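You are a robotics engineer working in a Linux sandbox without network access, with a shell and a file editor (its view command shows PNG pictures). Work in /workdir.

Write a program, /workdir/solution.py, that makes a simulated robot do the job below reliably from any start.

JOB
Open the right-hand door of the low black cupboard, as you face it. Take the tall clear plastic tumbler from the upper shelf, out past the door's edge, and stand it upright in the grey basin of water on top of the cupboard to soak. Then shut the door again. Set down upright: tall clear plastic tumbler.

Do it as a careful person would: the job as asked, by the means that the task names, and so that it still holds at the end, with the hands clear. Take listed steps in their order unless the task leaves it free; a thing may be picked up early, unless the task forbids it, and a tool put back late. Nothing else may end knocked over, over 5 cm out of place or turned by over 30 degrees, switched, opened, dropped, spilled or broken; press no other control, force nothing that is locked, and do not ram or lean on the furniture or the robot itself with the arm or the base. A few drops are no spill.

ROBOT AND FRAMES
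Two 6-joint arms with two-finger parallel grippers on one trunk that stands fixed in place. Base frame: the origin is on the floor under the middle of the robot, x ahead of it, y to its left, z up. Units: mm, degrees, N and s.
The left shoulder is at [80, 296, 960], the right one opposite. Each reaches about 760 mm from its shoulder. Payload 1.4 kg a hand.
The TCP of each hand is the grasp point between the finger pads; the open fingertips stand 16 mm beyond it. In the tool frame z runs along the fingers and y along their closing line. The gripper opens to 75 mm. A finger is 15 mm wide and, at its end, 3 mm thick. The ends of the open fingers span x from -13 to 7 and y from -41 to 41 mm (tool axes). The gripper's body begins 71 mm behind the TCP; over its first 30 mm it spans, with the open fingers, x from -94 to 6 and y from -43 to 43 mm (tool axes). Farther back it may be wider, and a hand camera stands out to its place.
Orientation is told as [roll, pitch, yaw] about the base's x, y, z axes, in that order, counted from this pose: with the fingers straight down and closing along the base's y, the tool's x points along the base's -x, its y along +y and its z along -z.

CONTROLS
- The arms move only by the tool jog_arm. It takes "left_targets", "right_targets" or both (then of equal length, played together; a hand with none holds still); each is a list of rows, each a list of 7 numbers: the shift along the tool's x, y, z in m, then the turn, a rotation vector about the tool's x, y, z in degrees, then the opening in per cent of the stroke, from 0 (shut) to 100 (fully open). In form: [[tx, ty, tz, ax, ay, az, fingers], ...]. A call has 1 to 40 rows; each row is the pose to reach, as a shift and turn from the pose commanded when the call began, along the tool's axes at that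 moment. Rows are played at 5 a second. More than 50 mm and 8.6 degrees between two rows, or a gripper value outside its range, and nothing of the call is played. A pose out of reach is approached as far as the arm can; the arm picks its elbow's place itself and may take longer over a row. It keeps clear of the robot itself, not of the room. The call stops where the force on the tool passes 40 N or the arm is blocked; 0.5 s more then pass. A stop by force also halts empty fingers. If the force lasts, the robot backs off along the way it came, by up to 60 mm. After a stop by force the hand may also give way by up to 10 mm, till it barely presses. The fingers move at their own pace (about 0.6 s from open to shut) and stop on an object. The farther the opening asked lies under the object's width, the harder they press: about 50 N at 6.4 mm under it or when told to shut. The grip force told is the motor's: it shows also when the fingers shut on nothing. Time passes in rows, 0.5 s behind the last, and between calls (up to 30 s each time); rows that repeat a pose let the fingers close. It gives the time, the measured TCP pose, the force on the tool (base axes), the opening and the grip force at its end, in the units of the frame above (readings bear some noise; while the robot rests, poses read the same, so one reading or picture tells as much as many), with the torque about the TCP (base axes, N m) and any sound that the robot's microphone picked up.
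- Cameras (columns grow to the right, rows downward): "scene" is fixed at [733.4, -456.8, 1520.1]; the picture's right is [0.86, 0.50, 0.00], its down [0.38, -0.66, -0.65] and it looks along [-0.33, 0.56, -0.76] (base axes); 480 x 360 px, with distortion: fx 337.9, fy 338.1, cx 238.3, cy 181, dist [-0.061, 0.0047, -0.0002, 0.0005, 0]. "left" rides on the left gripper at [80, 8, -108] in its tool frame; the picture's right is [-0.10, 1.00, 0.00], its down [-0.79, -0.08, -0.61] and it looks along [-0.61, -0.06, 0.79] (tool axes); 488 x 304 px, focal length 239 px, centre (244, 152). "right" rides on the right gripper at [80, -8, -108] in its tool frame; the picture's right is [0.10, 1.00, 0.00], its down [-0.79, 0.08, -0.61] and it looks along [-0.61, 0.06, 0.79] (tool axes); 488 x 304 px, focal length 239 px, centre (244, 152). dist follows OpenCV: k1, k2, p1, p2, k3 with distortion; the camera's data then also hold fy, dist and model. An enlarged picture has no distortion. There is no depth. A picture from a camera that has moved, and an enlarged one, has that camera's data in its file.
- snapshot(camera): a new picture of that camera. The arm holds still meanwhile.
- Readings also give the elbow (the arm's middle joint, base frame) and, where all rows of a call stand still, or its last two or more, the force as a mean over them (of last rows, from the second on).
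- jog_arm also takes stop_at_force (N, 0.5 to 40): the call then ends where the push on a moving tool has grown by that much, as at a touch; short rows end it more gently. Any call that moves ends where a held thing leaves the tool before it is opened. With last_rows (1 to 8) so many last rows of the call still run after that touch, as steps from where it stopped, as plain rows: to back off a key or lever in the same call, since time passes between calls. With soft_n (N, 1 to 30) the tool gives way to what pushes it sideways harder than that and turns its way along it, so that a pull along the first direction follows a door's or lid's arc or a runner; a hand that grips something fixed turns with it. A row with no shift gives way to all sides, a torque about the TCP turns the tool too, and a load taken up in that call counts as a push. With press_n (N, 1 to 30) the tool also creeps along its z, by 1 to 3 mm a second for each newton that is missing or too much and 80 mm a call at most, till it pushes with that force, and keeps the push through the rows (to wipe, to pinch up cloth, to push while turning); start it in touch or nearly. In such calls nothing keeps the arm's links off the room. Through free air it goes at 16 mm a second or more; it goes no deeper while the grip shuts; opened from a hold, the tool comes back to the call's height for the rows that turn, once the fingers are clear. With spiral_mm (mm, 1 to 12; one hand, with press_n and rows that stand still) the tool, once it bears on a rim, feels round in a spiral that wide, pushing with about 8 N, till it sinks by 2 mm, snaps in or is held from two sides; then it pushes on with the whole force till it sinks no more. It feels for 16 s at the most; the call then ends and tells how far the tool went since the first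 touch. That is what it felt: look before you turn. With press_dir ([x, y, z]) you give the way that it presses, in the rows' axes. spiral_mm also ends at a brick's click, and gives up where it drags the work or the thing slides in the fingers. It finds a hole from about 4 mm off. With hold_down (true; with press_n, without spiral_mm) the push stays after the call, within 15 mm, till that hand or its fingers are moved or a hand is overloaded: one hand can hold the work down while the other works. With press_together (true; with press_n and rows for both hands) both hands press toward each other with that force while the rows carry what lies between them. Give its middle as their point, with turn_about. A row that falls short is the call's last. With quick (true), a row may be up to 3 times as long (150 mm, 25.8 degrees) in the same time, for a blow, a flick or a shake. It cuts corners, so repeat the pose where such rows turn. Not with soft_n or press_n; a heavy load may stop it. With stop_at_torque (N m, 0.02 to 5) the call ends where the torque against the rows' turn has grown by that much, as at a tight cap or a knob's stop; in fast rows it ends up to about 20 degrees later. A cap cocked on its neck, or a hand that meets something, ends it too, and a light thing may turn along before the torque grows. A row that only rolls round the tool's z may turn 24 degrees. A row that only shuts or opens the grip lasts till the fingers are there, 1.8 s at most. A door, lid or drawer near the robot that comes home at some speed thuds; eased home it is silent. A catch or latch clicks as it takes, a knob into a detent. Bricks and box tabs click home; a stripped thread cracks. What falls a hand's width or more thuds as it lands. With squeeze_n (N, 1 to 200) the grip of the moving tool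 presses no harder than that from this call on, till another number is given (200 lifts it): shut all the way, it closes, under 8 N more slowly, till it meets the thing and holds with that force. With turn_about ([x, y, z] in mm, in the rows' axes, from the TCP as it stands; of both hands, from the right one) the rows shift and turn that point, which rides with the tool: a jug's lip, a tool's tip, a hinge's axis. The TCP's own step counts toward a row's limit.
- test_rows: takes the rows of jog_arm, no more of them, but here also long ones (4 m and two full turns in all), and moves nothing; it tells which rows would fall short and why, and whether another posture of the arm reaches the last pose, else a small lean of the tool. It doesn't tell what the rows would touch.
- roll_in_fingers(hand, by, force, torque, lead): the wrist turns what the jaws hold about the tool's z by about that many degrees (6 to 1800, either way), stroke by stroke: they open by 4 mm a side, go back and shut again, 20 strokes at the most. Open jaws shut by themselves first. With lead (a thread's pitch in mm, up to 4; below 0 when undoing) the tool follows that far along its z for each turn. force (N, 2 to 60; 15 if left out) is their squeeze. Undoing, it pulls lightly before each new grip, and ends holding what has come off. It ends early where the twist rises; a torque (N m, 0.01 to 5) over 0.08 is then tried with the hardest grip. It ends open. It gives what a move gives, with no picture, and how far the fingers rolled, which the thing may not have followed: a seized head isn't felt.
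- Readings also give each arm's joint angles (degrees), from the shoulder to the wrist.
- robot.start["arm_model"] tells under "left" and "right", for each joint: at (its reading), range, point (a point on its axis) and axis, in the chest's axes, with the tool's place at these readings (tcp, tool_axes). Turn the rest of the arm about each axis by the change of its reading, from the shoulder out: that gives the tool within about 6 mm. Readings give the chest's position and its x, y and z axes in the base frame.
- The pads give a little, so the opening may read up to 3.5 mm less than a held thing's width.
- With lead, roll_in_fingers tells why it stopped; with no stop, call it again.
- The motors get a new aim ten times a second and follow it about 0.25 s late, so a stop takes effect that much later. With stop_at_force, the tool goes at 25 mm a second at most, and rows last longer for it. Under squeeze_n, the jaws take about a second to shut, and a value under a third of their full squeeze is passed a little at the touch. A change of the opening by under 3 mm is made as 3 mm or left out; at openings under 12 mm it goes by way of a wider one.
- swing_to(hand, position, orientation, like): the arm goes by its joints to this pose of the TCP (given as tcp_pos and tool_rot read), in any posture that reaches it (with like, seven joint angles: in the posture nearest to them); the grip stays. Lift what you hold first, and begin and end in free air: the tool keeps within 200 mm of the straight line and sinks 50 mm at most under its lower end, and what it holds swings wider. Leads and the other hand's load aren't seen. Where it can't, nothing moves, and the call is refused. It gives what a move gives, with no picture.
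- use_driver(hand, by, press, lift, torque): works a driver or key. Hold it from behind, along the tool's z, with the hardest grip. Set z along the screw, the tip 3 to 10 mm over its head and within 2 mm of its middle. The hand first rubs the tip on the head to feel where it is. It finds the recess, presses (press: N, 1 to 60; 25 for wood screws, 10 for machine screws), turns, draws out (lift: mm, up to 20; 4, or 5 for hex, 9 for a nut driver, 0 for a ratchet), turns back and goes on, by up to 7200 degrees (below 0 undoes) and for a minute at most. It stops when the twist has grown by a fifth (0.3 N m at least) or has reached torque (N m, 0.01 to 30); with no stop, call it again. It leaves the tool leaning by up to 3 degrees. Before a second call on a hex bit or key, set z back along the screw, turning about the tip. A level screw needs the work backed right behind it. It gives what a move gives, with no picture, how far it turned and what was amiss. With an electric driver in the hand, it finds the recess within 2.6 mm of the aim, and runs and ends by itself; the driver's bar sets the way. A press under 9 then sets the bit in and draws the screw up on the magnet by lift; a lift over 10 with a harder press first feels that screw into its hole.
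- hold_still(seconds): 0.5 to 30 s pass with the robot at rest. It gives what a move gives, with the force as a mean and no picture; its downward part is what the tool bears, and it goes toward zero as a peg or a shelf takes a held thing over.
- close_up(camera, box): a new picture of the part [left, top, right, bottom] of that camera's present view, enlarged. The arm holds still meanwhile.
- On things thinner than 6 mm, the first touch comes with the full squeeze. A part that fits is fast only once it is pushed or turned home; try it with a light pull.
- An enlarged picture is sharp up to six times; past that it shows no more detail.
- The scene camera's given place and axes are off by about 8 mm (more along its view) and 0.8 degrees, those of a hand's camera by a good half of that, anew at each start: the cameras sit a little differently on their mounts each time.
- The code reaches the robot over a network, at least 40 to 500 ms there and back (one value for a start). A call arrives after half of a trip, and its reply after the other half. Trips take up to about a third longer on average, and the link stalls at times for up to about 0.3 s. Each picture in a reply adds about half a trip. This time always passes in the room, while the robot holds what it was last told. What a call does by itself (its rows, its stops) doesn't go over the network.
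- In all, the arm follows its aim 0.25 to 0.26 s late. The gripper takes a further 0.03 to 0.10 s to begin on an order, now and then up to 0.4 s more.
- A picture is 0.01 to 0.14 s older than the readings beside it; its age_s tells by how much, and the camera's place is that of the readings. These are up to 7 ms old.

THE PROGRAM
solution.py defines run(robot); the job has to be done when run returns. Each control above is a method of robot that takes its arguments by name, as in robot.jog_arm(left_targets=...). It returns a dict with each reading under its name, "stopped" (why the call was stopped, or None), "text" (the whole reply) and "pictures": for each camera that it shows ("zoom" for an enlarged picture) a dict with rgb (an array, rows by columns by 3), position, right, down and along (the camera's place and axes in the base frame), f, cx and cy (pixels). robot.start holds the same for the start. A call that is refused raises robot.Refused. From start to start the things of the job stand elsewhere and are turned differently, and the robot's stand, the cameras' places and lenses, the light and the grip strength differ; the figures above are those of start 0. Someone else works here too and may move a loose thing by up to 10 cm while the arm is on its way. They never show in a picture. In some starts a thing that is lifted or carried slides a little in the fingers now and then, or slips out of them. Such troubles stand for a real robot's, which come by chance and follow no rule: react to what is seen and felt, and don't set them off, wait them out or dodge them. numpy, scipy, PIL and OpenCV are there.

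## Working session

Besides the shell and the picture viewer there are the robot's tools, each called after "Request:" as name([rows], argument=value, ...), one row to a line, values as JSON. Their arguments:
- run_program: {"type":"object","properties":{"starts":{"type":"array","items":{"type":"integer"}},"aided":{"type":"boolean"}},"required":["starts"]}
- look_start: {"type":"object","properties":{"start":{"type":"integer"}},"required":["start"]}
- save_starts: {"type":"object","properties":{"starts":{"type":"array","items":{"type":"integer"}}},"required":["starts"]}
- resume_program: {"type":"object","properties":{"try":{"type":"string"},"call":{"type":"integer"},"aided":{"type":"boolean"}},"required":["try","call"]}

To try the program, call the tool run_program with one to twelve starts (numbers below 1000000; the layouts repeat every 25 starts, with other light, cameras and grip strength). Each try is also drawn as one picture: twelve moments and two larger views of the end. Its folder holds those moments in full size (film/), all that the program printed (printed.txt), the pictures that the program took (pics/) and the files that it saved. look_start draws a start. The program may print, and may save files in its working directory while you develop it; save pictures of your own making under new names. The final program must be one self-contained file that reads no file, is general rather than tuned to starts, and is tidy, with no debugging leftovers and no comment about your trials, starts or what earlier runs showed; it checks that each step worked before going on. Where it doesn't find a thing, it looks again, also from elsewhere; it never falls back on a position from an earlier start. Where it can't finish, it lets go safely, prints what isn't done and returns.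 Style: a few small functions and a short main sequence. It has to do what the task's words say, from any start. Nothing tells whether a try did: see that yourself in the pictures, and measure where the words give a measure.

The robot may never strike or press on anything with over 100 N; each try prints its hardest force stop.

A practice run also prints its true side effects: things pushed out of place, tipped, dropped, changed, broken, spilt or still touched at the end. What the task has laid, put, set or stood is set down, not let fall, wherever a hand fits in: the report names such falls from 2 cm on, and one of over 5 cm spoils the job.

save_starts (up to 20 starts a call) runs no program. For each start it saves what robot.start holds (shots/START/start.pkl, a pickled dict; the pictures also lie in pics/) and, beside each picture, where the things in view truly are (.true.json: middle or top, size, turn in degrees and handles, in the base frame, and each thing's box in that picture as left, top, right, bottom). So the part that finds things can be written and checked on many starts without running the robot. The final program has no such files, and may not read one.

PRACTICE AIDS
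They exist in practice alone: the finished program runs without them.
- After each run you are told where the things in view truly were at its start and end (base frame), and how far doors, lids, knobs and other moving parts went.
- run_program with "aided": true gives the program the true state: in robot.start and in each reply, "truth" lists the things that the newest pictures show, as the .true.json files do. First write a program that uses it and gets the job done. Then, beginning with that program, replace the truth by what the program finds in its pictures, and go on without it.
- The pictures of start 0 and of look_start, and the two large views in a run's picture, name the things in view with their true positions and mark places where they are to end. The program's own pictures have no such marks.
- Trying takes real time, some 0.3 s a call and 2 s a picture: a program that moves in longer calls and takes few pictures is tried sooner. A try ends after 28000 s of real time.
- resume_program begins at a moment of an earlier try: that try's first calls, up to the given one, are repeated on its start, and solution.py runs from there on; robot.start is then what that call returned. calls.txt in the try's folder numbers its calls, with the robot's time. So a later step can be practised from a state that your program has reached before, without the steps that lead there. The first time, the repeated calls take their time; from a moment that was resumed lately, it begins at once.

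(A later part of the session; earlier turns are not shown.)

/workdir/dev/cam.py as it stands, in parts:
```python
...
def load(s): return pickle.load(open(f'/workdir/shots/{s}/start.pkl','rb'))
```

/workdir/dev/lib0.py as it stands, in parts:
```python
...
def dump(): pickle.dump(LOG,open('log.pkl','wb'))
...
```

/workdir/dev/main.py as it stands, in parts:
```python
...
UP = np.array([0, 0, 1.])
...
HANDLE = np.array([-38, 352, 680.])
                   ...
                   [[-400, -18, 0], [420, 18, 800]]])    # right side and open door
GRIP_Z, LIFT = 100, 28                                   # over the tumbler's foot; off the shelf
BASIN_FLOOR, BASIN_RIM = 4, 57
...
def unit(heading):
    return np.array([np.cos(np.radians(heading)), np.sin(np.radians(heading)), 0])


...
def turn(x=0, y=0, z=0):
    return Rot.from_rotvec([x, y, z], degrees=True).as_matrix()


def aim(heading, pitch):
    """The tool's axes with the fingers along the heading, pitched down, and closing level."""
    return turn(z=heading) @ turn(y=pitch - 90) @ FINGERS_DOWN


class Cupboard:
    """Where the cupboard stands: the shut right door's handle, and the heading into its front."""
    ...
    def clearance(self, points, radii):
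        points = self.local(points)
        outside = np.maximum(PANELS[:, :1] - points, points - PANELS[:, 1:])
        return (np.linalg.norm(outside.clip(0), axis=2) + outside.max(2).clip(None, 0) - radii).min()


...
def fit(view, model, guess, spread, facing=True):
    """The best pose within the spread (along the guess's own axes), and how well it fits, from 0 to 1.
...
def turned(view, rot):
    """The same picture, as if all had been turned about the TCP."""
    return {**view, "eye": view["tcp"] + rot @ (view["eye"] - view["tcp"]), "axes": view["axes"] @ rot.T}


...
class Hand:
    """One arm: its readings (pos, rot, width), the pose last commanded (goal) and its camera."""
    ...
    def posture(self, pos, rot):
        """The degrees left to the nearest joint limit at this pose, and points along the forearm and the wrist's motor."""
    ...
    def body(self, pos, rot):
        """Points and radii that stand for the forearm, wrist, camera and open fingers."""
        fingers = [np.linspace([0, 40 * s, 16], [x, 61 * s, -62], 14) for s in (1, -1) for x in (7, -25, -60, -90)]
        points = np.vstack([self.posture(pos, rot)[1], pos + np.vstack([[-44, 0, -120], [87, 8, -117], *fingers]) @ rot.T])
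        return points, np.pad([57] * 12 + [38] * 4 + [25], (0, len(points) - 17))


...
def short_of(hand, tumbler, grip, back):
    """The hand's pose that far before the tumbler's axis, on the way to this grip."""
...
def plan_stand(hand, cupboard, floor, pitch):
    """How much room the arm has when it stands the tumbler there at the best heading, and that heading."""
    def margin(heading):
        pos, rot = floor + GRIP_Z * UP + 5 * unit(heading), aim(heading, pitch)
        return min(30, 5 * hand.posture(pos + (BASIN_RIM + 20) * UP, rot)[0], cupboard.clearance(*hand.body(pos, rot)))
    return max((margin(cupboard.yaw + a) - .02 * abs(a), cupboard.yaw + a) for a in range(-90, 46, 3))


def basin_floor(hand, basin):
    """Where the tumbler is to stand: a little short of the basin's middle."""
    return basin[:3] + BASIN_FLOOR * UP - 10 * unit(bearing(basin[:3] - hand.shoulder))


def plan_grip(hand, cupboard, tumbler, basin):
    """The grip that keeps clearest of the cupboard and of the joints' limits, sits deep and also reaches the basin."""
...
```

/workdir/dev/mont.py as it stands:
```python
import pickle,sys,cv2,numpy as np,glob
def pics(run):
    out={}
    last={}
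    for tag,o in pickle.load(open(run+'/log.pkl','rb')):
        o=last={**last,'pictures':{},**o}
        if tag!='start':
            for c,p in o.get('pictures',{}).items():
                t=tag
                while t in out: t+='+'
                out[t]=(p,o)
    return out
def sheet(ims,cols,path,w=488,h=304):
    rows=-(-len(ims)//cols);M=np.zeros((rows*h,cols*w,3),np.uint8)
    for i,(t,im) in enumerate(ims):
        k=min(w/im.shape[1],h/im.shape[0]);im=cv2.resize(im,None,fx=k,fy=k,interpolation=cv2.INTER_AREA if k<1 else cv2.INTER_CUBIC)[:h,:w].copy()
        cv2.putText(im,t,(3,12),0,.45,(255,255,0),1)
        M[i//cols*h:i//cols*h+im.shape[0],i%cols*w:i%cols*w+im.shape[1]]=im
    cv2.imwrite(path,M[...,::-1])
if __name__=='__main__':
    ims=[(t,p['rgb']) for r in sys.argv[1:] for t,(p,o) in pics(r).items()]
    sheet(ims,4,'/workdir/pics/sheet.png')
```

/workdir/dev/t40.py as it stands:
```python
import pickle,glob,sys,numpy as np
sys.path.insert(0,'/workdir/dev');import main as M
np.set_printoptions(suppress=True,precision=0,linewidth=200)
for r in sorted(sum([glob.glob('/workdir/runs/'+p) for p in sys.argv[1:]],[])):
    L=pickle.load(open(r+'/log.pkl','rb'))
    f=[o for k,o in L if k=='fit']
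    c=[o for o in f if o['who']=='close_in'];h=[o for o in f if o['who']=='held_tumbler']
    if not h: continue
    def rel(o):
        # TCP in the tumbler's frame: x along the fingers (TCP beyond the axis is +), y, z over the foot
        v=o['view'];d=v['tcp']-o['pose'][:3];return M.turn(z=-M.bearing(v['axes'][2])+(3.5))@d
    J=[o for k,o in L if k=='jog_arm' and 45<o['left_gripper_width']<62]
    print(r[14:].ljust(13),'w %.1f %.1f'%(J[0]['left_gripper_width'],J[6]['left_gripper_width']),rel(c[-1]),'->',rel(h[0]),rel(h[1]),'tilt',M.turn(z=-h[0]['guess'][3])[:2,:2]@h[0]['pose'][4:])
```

```bash
cd /workdir/dev; cat fits.py | head -30; python fits.py '027_start165' held_tumbler check_standing; ls ../runs/027_start165/film
```

```text
import sys,pickle,glob,cv2,numpy as np
from main import project
from mont import sheet
def fits(run): return [o for k,o in pickle.load(open(run+'/log.pkl','rb')) if k=='fit']
def draw(f,k=1):
    v=f['view'];im=cv2.resize((255*(v['rgb']/255.)**.8).astype(np.uint8),None,fx=2,fy=2,interpolation=cv2.INTER_CUBIC)
    c,r,a=project(v,f['model'],f['pose'][None],f['facing'])
    for x,y,m in zip(c[0],r[0],f['model']):
        if abs(x)<2000 and abs(y)<2000: cv2.circle(im,(int((x+.5)*2),int((y+.5)*2)),2,[(0,255,0),(255,0,0),(0,200,255),(255,0,255)][int(m[6])],-1)
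    return im
if __name__=='__main__':
    sel=[a for a in sys.argv[1:] if not a[0].isdigit()];ims=[]
    for pat in [a for a in sys.argv[1:] if a[0].isdigit()]:
      for r in sorted(glob.glob('/workdir/runs/'+pat)):
        for f in fits(r):
            if not sel or f['who'] in sel: ims.append(('%s #%d %s %s %.2f'%(r.split('start')[-1],f['n'],f['who'],f['name'],f['q']),draw(f)))
    sheet(ims[:28],4,'/workdir/pics/sheet.png')
00_0s.png
01_12s.png
02_25s.png
03_30s.png
04_51s.png
05_64s.png
06_78s.png
07_90s.png
08_101s.png
09_108s.png
10_126s.png
11_133s.png
```

View /workdir/pics/sheet.png

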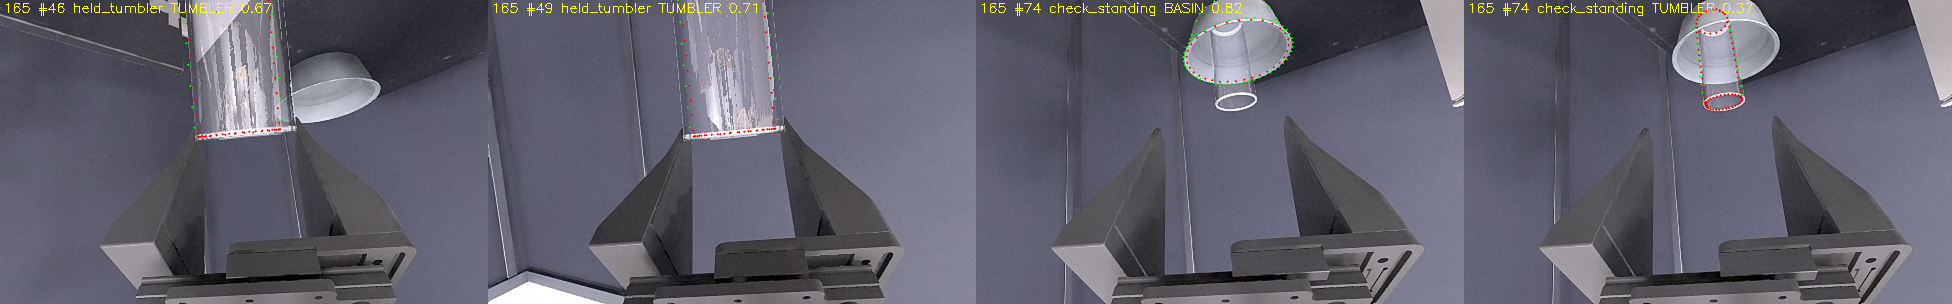

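```bash
cd /workdir/dev; cat > t41.py <<'E'
import pickle,sys
import main
from main import *
from multiprocessing import Pool
np.set_printoptions(suppress=True,precision=0,linewidth=200)
class Rb: start=pickle.load(open('/workdir/shots/0/start.pkl','rb'))
H=Hand(Rb,'left');lay=pickle.load(open('lay.pkl','rb'))
def one(k):
    d=lay[k];C=Cupboard(np.r_[d['h'],0]+turn(z=45)@HANDLE,45);t=np.r_[d['t'][:2],449,45,0,0];out='%2d'%k
    for z in (100,85,70):
        main.GRIP_Z=z
        try: g=plan_grip(H,C,t,np.r_[d['b'],800,0,0,0])
        except Trouble: out+=' | out of reach';continue
        way=[short_of(H,t,g,b) for b in(125,75,45,-g.depth)];way.append((way[-1][0]+LIFT*UP,way[-1][1]))
        fl=basin_floor(H,np.r_[d['b'],800]);m,h=plan_stand(H,C,fl,g[1]+2);pos=fl+z*UP+5*unit(h);rot=aim(h,g[1]+2)
        out+=' | %-14s r%3.0f c%3.0f  B r%3.0f c%3.0f'%(np.array(g).round().astype(int),min(H.posture(*p)[0] for p in way),min(C.clearance(*H.body(*p)) for p in way),H.posture(pos+77*UP,rot)[0],C.clearance(*H.body(pos,rot)))
    return out
with Pool(4) as p: print('\n'.join(p.map(one,sorted(lay))))
E
nproc; python t41.py
```

```text
2
 0 | [45 20  0  6]  r 21 c 43  B r  8 c 42 | [45 20  0  6]  r 21 c 46  B r  8 c 27 | [45 24  0  6]  r 22 c 39  B r  7 c 22
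 1 | [45 20  0  6]  r 23 c 40  B r 41 c 42 | [45 20  0  6]  r 20 c 49  B r 43 c 27 | [45 24  0  6]  r 19 c 48  B r 40 c 22
 2 | [45 20  0  6]  r 18 c 37  B r 23 c 42 | [45 20  0  6]  r 18 c 37  B r 25 c 28 | [45 24  0  6]  r 21 c 35  B r 22 c 23
 3 | [45 20  0  6]  r 20 c 48  B r 13 c 43 | [45 20  0  6]  r 18 c 55  B r 15 c 28 | [45 24  0  6]  r 16 c 48  B r 12 c 23
 4 | [45 20  0  6]  r 19 c 45  B r  9 c 38 | [45 20  0  6]  r 15 c 54  B r  8 c 27 | [45 24  0  6]  r 14 c 53  B r  7 c 22
 5 | [45 20  0  6]  r 21 c 43  B r  8 c 42 | [45 20  0  6]  r 21 c 49  B r 10 c 27 | [45 24  0  6]  r 21 c 42  B r  6 c 22
 6 | [45 12  0  6]  r 12 c 48  B r  3 c 15 | [45 12  0  6]  r 12 c 46  B r  2 c  8 | [45 16  0  6]  r 12 c 44  B r  1 c  2
 7 | [75 20  5  6]  r  4 c  2  B r 32 c 47 | [75 20  5  6]  r  4 c  2  B r 32 c 33 | [75 20  5  6]  r  4 c  2  B r 30 c 20
 8 | [69 12  0 -4]  r 10 c -0  B r 38 c 23 | [66 12  0 -4]  r 11 c -3  B r 38 c  8 | [63 12  0 -2]  r  4 c -8  B r 38 c -7
 9 | [45 12  0  6]  r 12 c 59  B r  5 c 23 | [45 16  0  6]  r 16 c 58  B r  3 c 17 | [45 20  0  6]  r 15 c 57  B r  2 c  7
10 | [75 20  5  6]  r  4 c  3  B r  8 c 42 | [75 20  5  6]  r  4 c  3  B r  6 c 27 | [75 20  5  6]  r  4 c  3  B r  8 c 12
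11 | [45 20  0  6]  r 13 c 36  B r 30 c 42 | [45 20  0  6]  r 13 c 45  B r 33 c 27 | [45 24  0  6]  r 20 c 42  B r 29 c 22
12 | [45 20  0  6]  r 20 c 46  B r  7 c 42 | [45 20  0  6]  r 20 c 54  B r  6 c 27 | [45 24  0  6]  r 20 c 46  B r  6 c 22
13 | [45 20  0  6]  r 20 c 30  B r 10 c 42 | [45 20  0  6]  r 20 c 30  B r 12 c 27 | [45 24  0  6]  r 19 c 30  B r  9 c 22
14 | [81 16  5  6]  r  2 c  2  B r  9 c 32 | [84 20  5  0]  r  2 c  5  B r  6 c 27 | [84 20  5  4]  r  2 c  3  B r  8 c 12
15 | [45 20  0  0]  r 10 c 20  B r  8 c 42 | [42 20  0  6]  r  8 c 25  B r  8 c 27 | [39 24  0  6]  r  7 c 19  B r  7 c 22
16 | [39 20  0  6]  r 17 c 22  B r 37 c 56 | [39 20  0  6]  r 13 c 25  B r 37 c 44 | [39 20  0  6]  r  9 c 25  B r 37 c 34
17 | [45 16  0  6]  r 19 c 52  B r  5 c 27 | [45 16  0  6]  r 16 c 59  B r  4 c 17 | [45 20  0  6]  r 15 c 59  B r  3 c 12
18 | [45 20  0  6]  r 23 c 39  B r 37 c 55 | [45 20  0  6]  r 20 c 47  B r 37 c 43 | [45 20  0  6]  r 16 c 58  B r 37 c 32
19 | [72 12  5  0]  r 10 c 10  B r 29 c 23 | [72 16  0  0]  r 10 c  5  B r 26 c 17 | [66 20  5  0]  r 18 c  5  B r 22 c 12
20 | [33 20  0  6]  r  8 c 34  B r  7 c 32 | [24 20  0  6]  r  7 c 20  B r  7 c 27 | [24 24  0  6]  r  5 c 16  B r  5 c 22
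21 | [45 20  0  6]  r 10 c 37  B r 38 c 42 | [45 20  0  6]  r 10 c 34  B r 38 c 27 | [45 24  0  6]  r 16 c 27  B r 40 c 22
22 | [45 20  0  6]  r 20 c 56  B r  8 c 42 | [45 20  0  6]  r 17 c 61  B r  7 c 27 | [45 24  0  6]  r 16 c 54  B r  6 c 22
23 | [45 20  0  6]  r 22 c 42  B r 27 c 42 | [45 20  0  6]  r 22 c 44  B r 29 c 27 | [45 24  0  6]  r 21 c 37  B r 25 c 22
24 | [36 20  0  6]  r  9 c 30  B r 38 c 43 | [30 20  0  6]  r  7 c 36  B r 39 c 28 | [24 24  0  6]  r  7 c 32  B r 37 c 23
```

```bash
cd /workdir; sed 's/^GRIP_Z, LIFT = 100, 28/GRIP_Z, LIFT = 72, 28/' dev/main.py | cat - dev/wrap.py > solution.py; grep -n '^GRIP_Z' solution.py
```

```text
27:GRIP_Z, LIFT = 72, 28                                   # over the tumbler's foot; off the shelf
```

Request:
run_program(starts=[165,104,195])

```text
start 165: the program ran to its end; ended at 155 s after 98 calls; force stops 0; side effects: none; picture: runs/028_start165/film.png
truly, at the start (base frame, mm): right black cupboard door middle [534.0, 153.0, 441.0], turned to 0.0 degrees (shut 0.0, open 108.0); water basin top [737.0, 229.0, 804.0], turned -89.0 degrees; carton front flap middle [432.0, 431.0, 998.0], turned to -0.0 degrees (shut 0.0, open 200.0); carton right flap middle [502.0, 398.0, 994.0], turned to -0.0 degrees (shut 0.0, open 200.0); spares carton middle [467.0, 453.0, 896.0], turned -57.0 degrees; carton back flap middle [501.0, 475.0, 998.0], turned to -0.0 degrees (shut 0.0, open 200.0)
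truly, at the end (base frame, mm): right black cupboard door middle [534.0, 153.0, 441.0], turned to 0.0 degrees (shut 0.0, open 108.0); tall tumbler middle [734.0, 214.0, 874.0], turned -156.0 degrees; water basin top [737.0, 229.0, 804.0], turned -89.0 degrees; carton front flap middle [432.0, 431.0, 998.0], turned to -0.0 degrees (shut 0.0, open 200.0); carton right flap middle [502.0, 398.0, 994.0], turned to -0.0 degrees (shut 0.0, open 200.0); carton back flap middle [501.0, 475.0, 998.0], turned to -0.0 degrees (shut 0.0, open 200.0); spares carton middle [467.0, 453.0, 896.0], turned -57.0 degrees; left black cupboard door middle [252.0, 435.0, 441.0], turned to 0.0 degrees (shut 0.0, open 108.0); water basin middle [737.0, 229.0, 829.0], turned -89.0 degrees
truly, parts that move: right black cupboard door turns from 0 (shut) to 108 (open) degrees: 0 at the start, 0 to 88.4 on the way, 0 at the end; carton front flap turns from 0 (shut) to 200 (open) degrees: -0 at the start, -0 to -0 on the way, -0 at the end; carton right flap turns from 0 (shut) to 200 (open) degrees: -0 at the start, -0 to -0 on the way, -0 at the end; carton back flap turns from 0 (shut) to 200 (open) degrees: -0 at the start, -0 to -0 on the way, -0 at the end; left black cupboard door turns from 0 (shut) to 108 (open) degrees: 0 at the start, 0 to 0 on the way, 0 at the end

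start 104: the program ran to its end; ended at 144 s after 103 calls; force stops 0; side effects: tall glass tipped; picture: runs/028_start104/film.png
truly, at the start (base frame, mm): right black cupboard door middle [569.0, 189.0, 441.0], turned to 0.0 degrees (shut 0.0, open 108.0); carton front flap middle [468.0, 466.0, 998.0], turned to -0.0 degrees (shut 0.0, open 200.0); carton right flap middle [537.0, 434.0, 994.0], turned to -0.0 degrees (shut 0.0, open 200.0); spares carton middle [502.0, 488.0, 896.0], turned -57.0 degrees; carton back flap middle [536.0, 510.0, 998.0], turned to -0.0 degrees (shut 0.0, open 200.0)
truly, at the end (base frame, mm): right black cupboard door middle [569.0, 189.0, 441.0], turned to 0.0 degrees (shut 0.0, open 108.0); tall tumbler middle [747.0, 381.0, 858.0], turned 71.0 degrees; carton front flap middle [468.0, 466.0, 998.0], turned to -0.0 degrees (shut 0.0, open 200.0); carton right flap middle [537.0, 434.0, 994.0], turned to -0.0 degrees (shut 0.0, open 200.0); carton back flap middle [536.0, 510.0, 998.0], turned to -0.0 degrees (shut 0.0, open 200.0); spares carton middle [502.0, 488.0, 896.0], turned -57.0 degrees; left black cupboard door middle [287.0, 470.0, 441.0], turned to 0.0 degrees (shut 0.0, open 108.0)
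truly, parts that move: right black cupboard door turns from 0 (shut) to 108 (open) degrees: 0 at the start, 0 to 88.2 on the way, 0 at the end; carton front flap turns from 0 (shut) to 200 (open) degrees: -0 at the start, -0 to -0 on the way, -0 at the end; carton right flap turns from 0 (shut) to 200 (open) degrees: -0 at the start, -0 to -0 on the way, -0 at the end; carton back flap turns from 0 (shut) to 200 (open) degrees: -0 at the start, -0 to -0 on the way, -0 at the end; left black cupboard door turns from 0 (shut) to 108 (open) degrees: 0 at the start, 0 to 0 on the way, 0 at the end
Not done: standing the tumbler in the basin (the tumbler was not seen standing in the basin)

start 195: the program ran to its end; ended at 135 s after 84 calls; force stops 0; side effects: none; picture: runs/028_start195/film.png
truly, at the start (base frame, mm): right black cupboard door middle [640.0, 118.0, 441.0], turned to 0.0 degrees (shut 0.0, open 108.0); water basin top [744.0, 249.0, 804.0], turned 137.0 degrees; carton front flap middle [539.0, 395.0, 998.0], turned to -0.0 degrees (shut 0.0, open 200.0); carton right flap middle [608.0, 363.0, 994.0], turned to -0.0 degrees (shut 0.0, open 200.0); spares carton middle [573.0, 417.0, 896.0], turned -57.0 degrees; carton back flap middle [607.0, 439.0, 998.0], turned to -0.0 degrees (shut 0.0, open 200.0)
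truly, at the end (base frame, mm): right black cupboard door middle [640.0, 118.0, 441.0], turned to 0.0 degrees (shut 0.0, open 108.0); tall tumbler middle [723.0, 243.0, 874.0], turned -53.0 degrees; water basin top [744.0, 249.0, 804.0], turned 137.0 degrees; carton front flap middle [539.0, 395.0, 998.0], turned to -0.0 degrees (shut 0.0, open 200.0); carton right flap middle [608.0, 363.0, 994.0], turned to -0.0 degrees (shut 0.0, open 200.0); carton back flap middle [607.0, 439.0, 998.0], turned to -0.0 degrees (shut 0.0, open 200.0); spares carton middle [573.0, 417.0, 896.0], turned -57.0 degrees; water basin middle [744.0, 249.0, 829.0], turned 137.0 degrees; left black cupboard door middle [358.0, 400.0, 441.0], turned to 0.0 degrees (shut 0.0, open 108.0)
truly, parts that move: right black cupboard door turns from 0 (shut) to 108 (open) degrees: 0 at the start, 0 to 89.5 on the way, 0 at the end; carton front flap turns from 0 (shut) to 200 (open) degrees: -0 at the start, -0 to -0 on the way, -0 at the end; carton right flap turns from 0 (shut) to 200 (open) degrees: -0 at the start, -0 to -0 on the way, -0 at the end; carton back flap turns from 0 (shut) to 200 (open) degrees: -0 at the start, -0 to -0 on the way, -0 at the end; left black cupboard door turns from 0 (shut) to 108 (open) degrees: 0 at the start, 0 to 0 on the way, 0 at the end
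```

```bash
cd /workdir; python dev/t40.py '028*'; for s in 104 165; do echo $s; sed -n '/lift_out/,/check_standing/p' runs/028_start$s/notes.txt | sed 's/  */ /g' | cut -c1-150 | awk '{if($2=="lower_until_it"){n++;buf[n]=$0}else{if(n){print buf[1];for(i=(n>4?n-3:2);i<=n;i++)print buf[i];n=0};print}}'; done; cd dev; python fits.py '028_start104' '028_start165' held_tumbler
```

```text
028_start104  w 53.2 53.2 [ 6.  1. 73.] -> [ 7. -1. 73.] [-22.  -4.  76.] tilt [-0. -1.]
028_start165  w 53.0 53.0 [ 7. -0. 74.] -> [ 6.  1. 73.] [ 8.  0. 71.] tilt [0. 3.]
028_start195  w 53.1 52.1 [ 8.  1. 77.] -> [10.  2. 74.] [10.  2. 74.] tilt [ 0. -2.]
104
 39 lift_out t57 l [594. 253. 522.] hd 45 pt 24 err [ 4. -1. 5.] 1 F [-3. 0. 3.] w 53.2 
 40 lift_out t58 l [583. 256. 536.] hd 46 pt 25 err [-8. 2. -9.] 2 F [ 6. -1. -7.] w 53.2 
 41 lift_out t59 l [582. 256. 550.] hd 46 pt 25 err [ -9. 2. -10.] 2 F [ 5. -2. -8.] w 53.2 
 42 lift_out t62 l [497. 169. 553.] hd 46 pt 38 err [-6. 5. -7.] 1 F [ 3. -1. -8.] w 53.2 
 43 stand_in_basin t67 l [438. 124. 988.] hd 46 pt 25 err [ -2. 1. -12.] 2 F [-1. 4. -3.] w 53.2 
 44 find_basin t70 l [508. 152. 978.] hd -5 pt 50 err [-4. 0. -2.] 0 F [-6. 2. -3.] w 53.2 
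 fit find_basin ['BASIN'] q 0.77 [739.6 362.6 796.9 44.9 -0.1 -0.9] -guess [ 72. -15. -3.]
 fit held_tumbler ['TUMBLER'] q 0.39 [500.8 149.7 905.4 35.9 0.3 -0.6] -guess [-7. -3. 14.]
 47 stand_in_basin t74 l [625. 257. 972.] hd 35 pt 25 err [-5. -2. -3.] 2 F [-9. 2. -2.] w 53.2 
 48 stand_in_basin t76 l [733. 365. 970.] hd 36 pt 24 err [-2. -1. 1.] 0 F [-5. 0. -0.] w 52.6 
 fit held_tumbler ['TUMBLER'] q 0.33 [750.2 378.6 893.8 35.9 -8.6 12.2] -guess [17. 14. 11.]
 50 lower_until_it t79 l [681. 347. 936.] hd 38 pt 41 err [ -2. 1. -14.] 2 F [15. 0. 2.] w 52.6 
 56 lower_until_it t84 l [693. 347. 926.] hd 37 pt 39 err [-2. 0. 7.] 0 F [-11. -1. -2.] w 52.6 
 57 lower_until_it t85 l [695. 348. 926.] hd 36 pt 39 err [-0. 1. 11.] 1 F [-2. 0. 2.] w 52.6 
 58 lower_until_it t86 l [698. 347. 925.] hd 36 pt 38 err [ 1. 0. 15.] 2 F [-3. 0. 2.] w 52.6 
 59 lower_until_it t86 l [698. 347. 925.] hd 36 pt 39 err [ 1. -0. 5.] 1 F [-15. -0. -2.] w 52.6 
 60 stand_in_basin t88 l [733. 364. 958.] hd 36 pt 25 err [ -2. -2. -10.] 2 F [ 2. -0. 0.] w 52.6 
 61 stand_in_basin t90 l [629. 257. 964.] hd 36 pt 25 err [ -1. -1. -12.] 2 F [ 9. -3. 0.] w 52.6 
 62 find_basin t93 l [510. 154. 968.] hd -4 pt 52 err [ -2. 1. -12.] 2 F [ 2. -0. -1.] w 52.1 
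 fit find_basin ['BASIN'] q 0.77 [740.7 359.6 796.8 44.9 0.1 -0.7] -guess [ 73. -18. -3.]
 fit held_tumbler ['TUMBLER'] q 0.39 [499.4 148.4 894.4 35.9 1. -2. ] -guess [-10. -5. 14.]
 65 stand_in_basin t97 l [630. 255. 973.] hd 35 pt 25 err [-4. -3. -3.] 1 F [-10. 3. -2.] w 52.0 
 66 stand_in_basin t99 l [738. 365. 969.] hd 36 pt 23 err [-3. -1. 0.] 0 F [-15. 0. -1.] w 52.0 
 fit held_tumbler ['TUMBLER'] q 0.33 [749.7 375.6 899.1 35.9 -3.6 4.2] -guess [11. 10. 17.]
 68 lower_until_it t100 l [717. 352. 939.] hd 37 pt 31 err [ -3. 3. -10.] 1 F [-7. 0. -3.] w 52.0 
 84 lower_until_it t114 l [725. 351. 881.] hd 36 pt 29 err [ 3. 1. 12.] 1 F [ 2. -0. 1.] w 52.0 
 85 lower_until_it t115 l [726. 351. 880.] hd 35 pt 29 err [ 4. 2. 16.] 2 F [-5. -1. 3.] w 52.0 
 86 lower_until_it t116 l [727. 351. 880.] hd 35 pt 28 err [ 5. 1. 21.] 2 F [ 7. -1. 3.] w 52.0 
 87 lower_until_it t116 l [727. 351. 880.] hd 35 pt 28 err [ 5. 1. 12.] 2 F [-8. 1. 0.] w 52.0 
 88 stand_in_basin t117 l [725. 351. 878.] hd 36 pt 29 err [3. 1. 9.] 1 F [-4. 0. 1.] w 75.0 
 89 stand_in_basin t120 l [672. 312. 928.] hd 36 pt 30 err [ 3. 1. -6.] 0 F [12. -2. -0.] w 75.0 
 90 stand_in_basin t121 l [635. 258. 969.] hd 36 pt 25 err [ 1. 0. -7.] 1 F [ 7. -2. 1.] w 75.0 
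 91 check_standing t123 l [ 546. 267. 1022.] hd 26 pt 51 err [ 1. -2. -9.] 1 F [-2. -0. -3.] w 75.0 
165
 54 lift_out t87 l [617. 215. 523.] hd 41 pt 27 err [ 4. -1. 6.] 1 F [ 3. -1. -0.] w 53.0 
 55 lift_out t88 l [602. 221. 532.] hd 42 pt 28 err [-12. 5. -13.] 2 F [ 3. -1. -6.] w 53.0 
 56 lift_out t89 l [605. 220. 554.] hd 42 pt 28 err [ -8. 4. -10.] 2 F [ 6. -2. -6.] w 53.0 
 57 lift_out t93 l [512. 128. 555.] hd 42 pt 41 err [ -9. 9. -10.] 2 F [ 3. -2. -7.] w 53.0 
 58 stand_in_basin t97 l [407. 89. 989.] hd 43 pt 25 err [ -2. 2. -11.] 2 F [-2. 2. -3.] w 53.0 
 59 find_basin t100 l [476. 116. 979.] hd -5 pt 50 err [-4. -0. -1.] 0 F [-5. 3. -3.] w 53.0 
 fit find_basin ['BASIN'] q 0.64 [743.3 222.1 799.8 44.7 1.9 0.2] -guess [ 107. -119. -0.]
 fit held_tumbler ['TUMBLER'] q 0.36 [470. 112.9 906.1 20.7 -0.8 2.4] -guess [-6. -3. 14.]
 62 stand_in_basin t104 l [627. 120. 974.] hd 20 pt 25 err [-5. -1. -4.] 2 F [-10. 5. -2.] w 53.0 
 63 stand_in_basin t106 l [729. 226. 970.] hd 20 pt 28 err [-3. -1. -3.] 1 F [-15. 4. -4.] w 53.0 
 fit held_tumbler ['TUMBLER'] q 0.35 [721.9 224.6 899. 20.7 -0.5 0.6] -guess [-7. -2. 16.]
 65 lower_until_it t108 l [742. 225. 954.] hd 20 pt 25 err [-2. -1. 5.] 0 F [ 2. -1. 2.] w 53.0 
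 80 lower_until_it t122 l [743. 225. 884.] hd 19 pt 25 err [-1. -1. 10.] 0 F [-3. 0. 1.] w 53.0 
 81 lower_until_it t123 l [745. 225. 884.] hd 19 pt 24 err [ 1. -2. 14.] 1 F [ 3. -1. 2.] w 53.0 
 82 lower_until_it t124 l [747. 224. 884.] hd 19 pt 24 err [ 3. -2. 19.] 2 F [ 1. -1. 3.] w 53.0 
 83 lower_until_it t125 l [747. 224. 884.] hd 19 pt 24 err [ 4. -2. 10.] 2 F [ 7. -2. 1.] w 53.0 
 84 stand_in_basin t127 l [747. 223. 885.] hd 19 pt 24 err [ 4. -3. 11.] 2 F [0. 0. 0.] w 75.0 
 85 stand_in_basin t129 l [685. 205. 935.] hd 20 pt 25 err [ 2. 1. -5.] 0 F [ 7. -0. -2.] w 75.0 
 86 stand_in_basin t131 l [629. 121. 967.] hd 21 pt 25 err [ -3. 0. -12.] 2 F [ 6. -3. -0.] w 75.0 
 87 check_standing t133 l [ 546. 131. 1043.] hd 18 pt 49 err [-1. -1. 8.] 1 F [-1. 0. 1.] w 75.0 
```

View /workdir/pics/sheet.png

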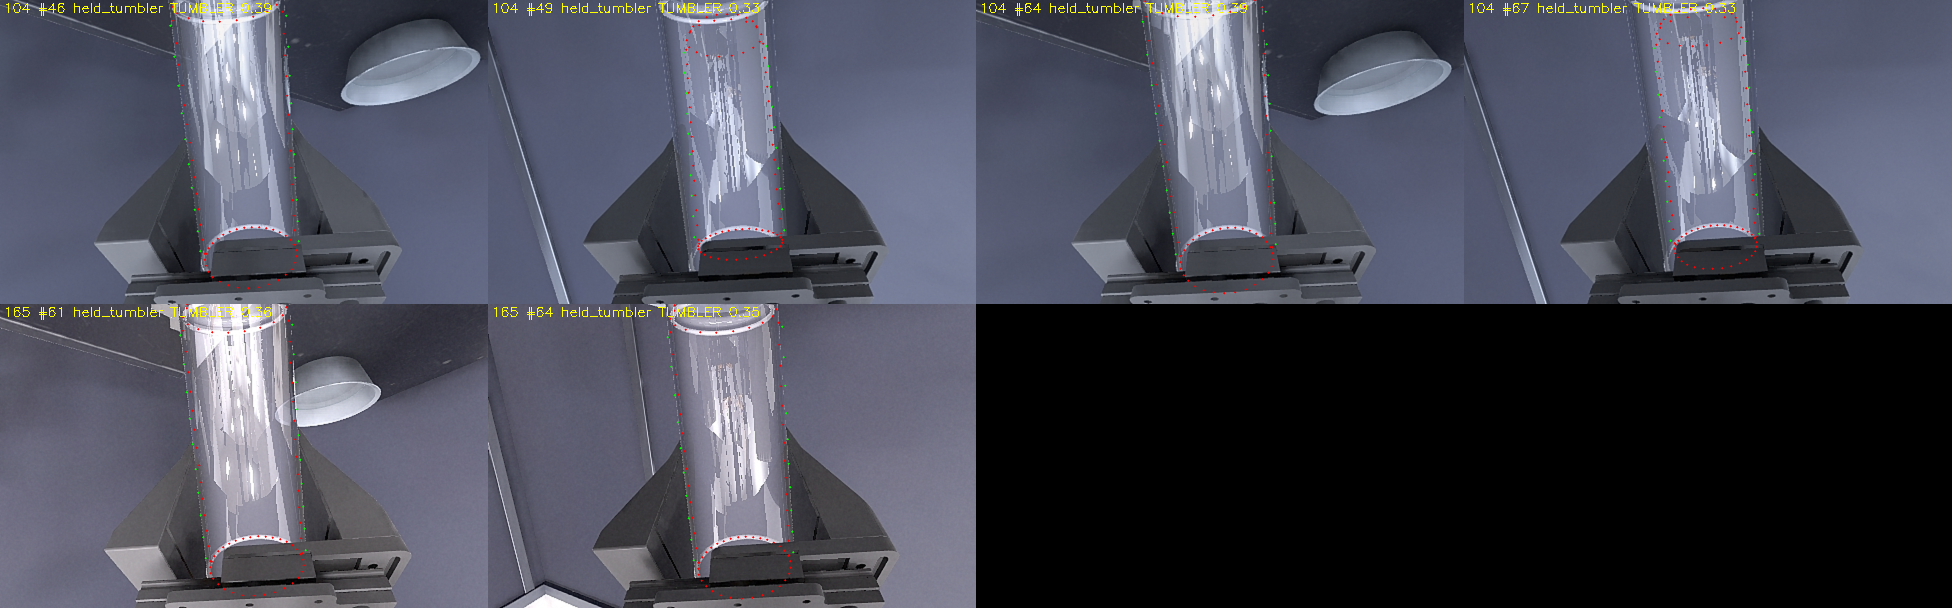

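```bash
cd /workdir; ls runs/028_start104/film; grep -E '^ *(8[0-9]|9[0-3]) ' runs/028_start104/notes.txt | sed 's/  */ /g' | cut -c1-170; grep -E 'close_in|find_tumbler|plan|lift_out' runs/028_start165/notes.txt | sed 's/  */ /g' | cut -c1-130 | head -32; python - <<'E'
import glob,cv2,numpy as np
fs=sorted(glob.glob('/workdir/runs/028_start104/film/*.png'))[6:10]
ims=[cv2.imread(f) for f in fs];print(ims[0].shape)
p=sorted(glob.glob('/workdir/runs/028_start104/pics/*_left.png'))[-1]
h,w=ims[0].shape[:2]
ims=[cv2.resize(i[:h*6//10,w*4//10:],None,fx=1.5,fy=1.5) for i in ims]
top=np.hstack(ims);b=cv2.resize(cv2.imread(p),None,fx=1.5,fy=1.5);pad=np.zeros((b.shape[0],top.shape[1]-b.shape[1],3),np.uint8)
cv2.imwrite('/workdir/pics/t104.png',np.vstack([top,np.hstack([b,pad])]))
E
```

```text
00_0s.png
01_11s.png
02_23s.png
03_37s.png
04_52s.png
05_62s.png
06_82s.png
07_93s.png
08_104s.png
09_116s.png
10_136s.png
11_144s.png
 80 lower_until_it t110 l [722. 351. 895.] hd 36 pt 30 err [-0. 2. 6.] 0 F [ 6. -0. 1.] w 52.0 
 81 lower_until_it t111 l [722. 351. 893.] hd 36 pt 30 err [0. 1. 9.] 0 F [ 0. -1. 1.] w 52.0 
 82 lower_until_it t112 l [723. 351. 889.] hd 36 pt 29 err [ 1. 1. 10.] 1 F [-6. 2. 1.] w 52.0 
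 83 lower_until_it t113 l [724. 351. 885.] hd 36 pt 29 err [ 2. 1. 11.] 1 F [-11. 2. 1.] w 52.0 
 84 lower_until_it t114 l [725. 351. 881.] hd 36 pt 29 err [ 3. 1. 12.] 1 F [ 2. -0. 1.] w 52.0 
 85 lower_until_it t115 l [726. 351. 880.] hd 35 pt 29 err [ 4. 2. 16.] 2 F [-5. -1. 3.] w 52.0 
 86 lower_until_it t116 l [727. 351. 880.] hd 35 pt 28 err [ 5. 1. 21.] 2 F [ 7. -1. 3.] w 52.0 
 87 lower_until_it t116 l [727. 351. 880.] hd 35 pt 28 err [ 5. 1. 12.] 2 F [-8. 1. 0.] w 52.0 
 88 stand_in_basin t117 l [725. 351. 878.] hd 36 pt 29 err [3. 1. 9.] 1 F [-4. 0. 1.] w 75.0 
 89 stand_in_basin t120 l [672. 312. 928.] hd 36 pt 30 err [ 3. 1. -6.] 0 F [12. -2. -0.] w 75.0 
 90 stand_in_basin t121 l [635. 258. 969.] hd 36 pt 25 err [ 1. 0. -7.] 1 F [ 7. -2. 1.] w 75.0 
 91 check_standing t123 l [ 546. 267. 1022.] hd 26 pt 51 err [ 1. -2. -9.] 1 F [-2. -0. -3.] w 75.0 
 93 park t126 l [ 334. 250. 1120.] hd 10 pt 57 err [ 4. 0. -0.] 1 F [ 1. 1. -1.] w 75.0 
 26 find_tumbler t41 l [408. 85. 612.] hd 44 pt 43 err [-1. -3. 2.] 1 F [-2. 2. 3.] w 75.0 
 fit find_tumbler ['FAR_TUMBLER'] q 0.51 [615.8 206.9 452.2 44.7 4.5 -2.7] -guess [ 8. -63. 3.]
 plan [41.7 24. 0. 6. ] local [101. 169. 452.] hinge [663. 15. 0.] yaw 44.7
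 29 close_in t49 l [525. 126. 543.] hd 40 pt 40 err [ 1. -0. 6.] 1 F [-3. 0. 3.] w 75.0 
 fit close_in ['TUMBLER'] q 0.59 [616.2 204.9 451.3 44.7 3.7 -1.7] -guess [ 0. -2. -1.]
 31 close_in t52 l [563. 150. 523.] hd 40 pt 28 err [ 4. -5. 5.] 1 F [ 3. -3. -2.] w 75.0 
 fit close_in ['TUMBLER'] q 0.62 [615.8 206.2 449.9 44.7 2.4 -0.7] -guess [-0. 1. -1.]
 33 close_in t54 l [580. 180. 522.] hd 41 pt 27 err [ 1. -2. 5.] 0 F [-6. 2. 6.] w 75.0 
 fit close_in ['TUMBLER'] q 0.60 [615.2 207. 451.1 44.7 2.9 -0.9] -guess [-1. 1. 1.]
 35 close_in t56 l [601. 191. 524.] hd 41 pt 27 err [ 4. -3. 6.] 1 F [-5. 2. 6.] w 75.0 
 fit close_in ['TUMBLER'] q 0.55 [615.9 208.2 452.2 44.7 2.9 -0.9] -guess [1. 1. 1.]
 37 close_in t58 l [621. 213. 526.] hd 41 pt 27 err [ 4. -2. 8.] 1 F [-7. 2. 6.] w 75.0 
 fit close_in ['TUMBLER'] q 0.39 [617.4 209.7 451.5 44.7 1.8 -0.9] -guess [ 2. 1. -1.]
 41 find_tumbler t66 l [406. 91. 604.] hd 45 pt 43 err [-3. 3. -6.] 1 F [ 1. -1. -1.] w 75.0 
 fit find_tumbler ['FAR_TUMBLER'] q 0.54 [610.9 204.7 451. 44.7 4. -2.6] -guess [ 3. -66. 2.]
 plan [41.7 24. 0. 6. ] local [ 96. 171. 451.] hinge [663. 15. 0.] yaw 44.7
 44 close_in t74 l [522. 114. 551.] hd 40 pt 40 err [ 2. -4. 7.] 1 F [-2. 1. 5.] w 75.0 
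 fit close_in ['TUMBLER'] q 0.55 [611.7 206.7 450.9 44.7 3.7 -1.5] -guess [ 1. 2. -0.]
 46 close_in t76 l [555. 156. 519.] hd 40 pt 28 err [ 2. -5. 3.] 1 F [-6. 2. 8.] w 75.0 
 fit close_in ['TUMBLER'] q 0.63 [611.4 207.9 449.7 44.7 2.4 -0.8] -guess [-0. 1. -1.]
 48 close_in t79 l [578. 180. 524.] hd 41 pt 27 err [ 2. -3. 6.] 0 F [-5. 1. 4.] w 75.0 
 fit close_in ['TUMBLER'] q 0.60 [611.8 209. 450.5 44.7 2.7 -0.6] -guess [0. 1. 1.]
 50 close_in t81 l [596. 195. 522.] hd 41 pt 27 err [ 3. -2. 5.] 1 F [-5. 2. 6.] w 75.0 
 fit close_in ['TUMBLER'] q 0.55 [611.7 210.2 450.9 44.7 2.5 -0.4] -guess [-0. 1. 0.]
 52 close_in t83 l [618. 214. 525.] hd 41 pt 27 err [ 4. -2. 7.] 1 F [-7. 2. 6.] w 75.0 
 fit close_in ['TUMBLER'] q 0.43 [612.3 211. 451.4 44.7 2.3 -1.2] -guess [1. 1. 1.]
 54 lift_out t87 l [617. 215. 523.] hd 41 pt 27 err [ 4. -1. 6.] 1 F [ 3. -1. -0.] w 53.0 
 55 lift_out t88 l [602. 221. 532.] hd 42 pt 28 err [-12. 5. -13.] 2 F [ 3. -1. -6.] w 53.0 
 56 lift_out t89 l [605. 220. 554.] hd 42 pt 28 err [ -8. 4. -10.] 2 F [ 6. -2. -6.] w 53.0 
 57 lift_out t93 l [512. 128. 555.] hd 42 pt 41 err [ -9. 9. -10.] 2 F [ 3. -2. -7.] w 53.0 
(400, 640, 3)
```

View /workdir/pics/t104.png

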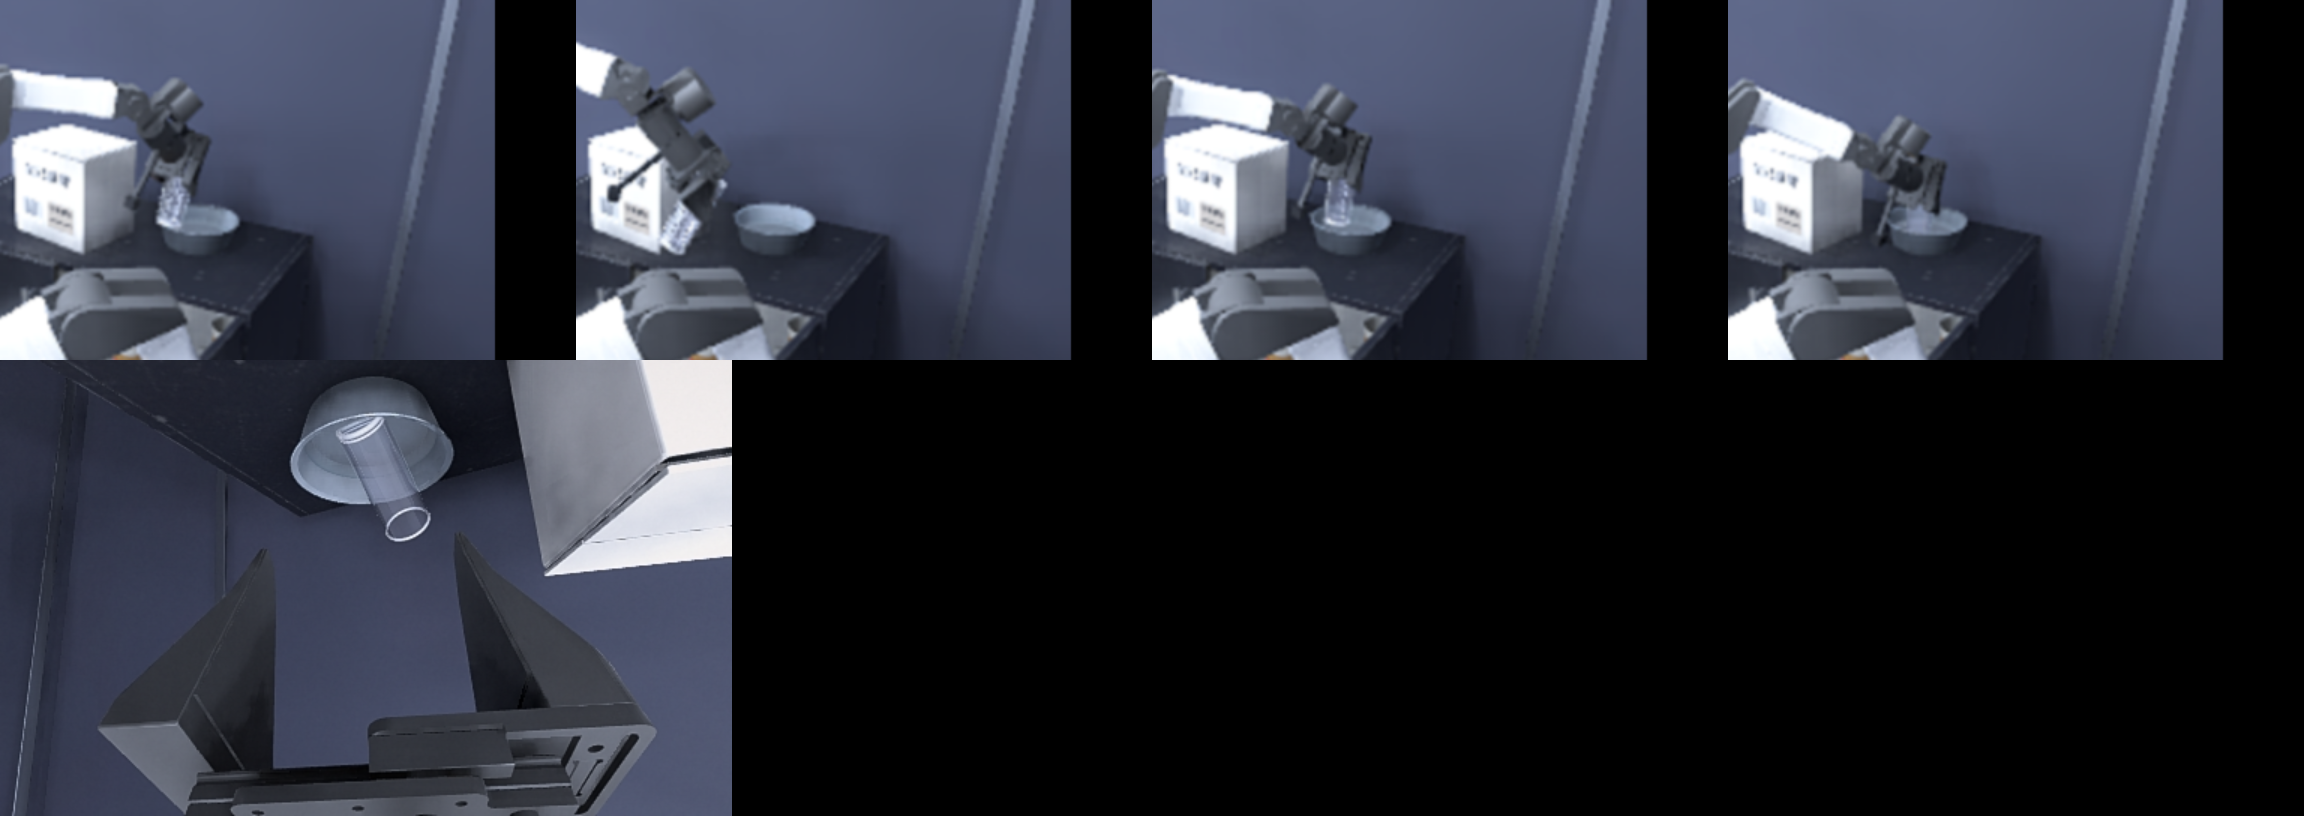

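```bash
cd /workdir/dev; cat > t42.py <<'E'
import pickle,glob,sys,numpy as np
import main as M
from multiprocessing import Pool
np.set_printoptions(suppress=True,precision=0,linewidth=200)
def one(r):
    L=pickle.load(open(r+'/log.pkl','rb'));out=[];res=[]
    for o in [o for k,o in L if k=='fit' and o['who']=='held_tumbler']:
        h=o['guess'][3];v=M.turned(o['view'],M.turn(z=-h));tcp=v['tcp']
        gz=round(tcp[2]-o['guess'][2])-15
        p,q=M.fit(v,M.TUMBLER,[*tcp-[3,0,gz+18],0,0,0],[17,3,33,0,3,22])
        a=np.r_[M.turn(z=-h)@(tcp-o['pose'][:3]),M.turn(z=-h)[:2,:2]@o['pose'][4:]];b=np.r_[tcp-p[:3],p[4:]]
        res.append((r[14:],o['n'],a,o['q'],b,q))
    return res
if __name__=='__main__':
    R=sum(Pool(2).map(one,sorted(glob.glob('/workdir/runs/02[0-8]_start*'))),[])
    pickle.dump(R,open('t42.pkl','wb'))
    for n,k,a,qa,b,qb in R:
        if np.abs(a-b).max()>3: print(n,k,a,'%.2f'%qa,b,'%.2f'%qb)
    B=np.array([r[4] for r in R]);print(len(R),'new: min',B.min(0),'max',B.max(0),'sd',B.std(0).round(1).tolist())
E
time python t42.py; python fits.py '027_start184' '023_start134' '027_start181' '027_start195' held_tumbler
```

```text
020_start69 48 [-16.   3. 128.   0.  11.] 0.43 [ -6.   1. 131.   0.  13.] 0.50
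022_start104 48 [ -4.   2. 127.  -0.   9.] 0.54 [ -0.   0. 128.   1.   9.] 0.55
027_start165 46 [-23.   5. 145.   1.  12.] 0.67 [ -2.  -0. 145.   0.  13.] 0.60
027_start165 49 [-24.   0. 145.   1.  13.] 0.71 [-11.   2. 145.   1.  13.] 0.68
028_start104 49 [-22.  -1.  76.   0.  15.] 0.33 [ 5.  1. 74.  1.  2.] 0.33
146 new: min [-15.  -3.  69.  -1.  -2.] max [ 14.   2. 145.   2.  13.] sd [5.0, 0.8, 11.9, 0.7, 3.1]
real	0m52.271s
user	1m34.236s
sys	0m8.110s
```

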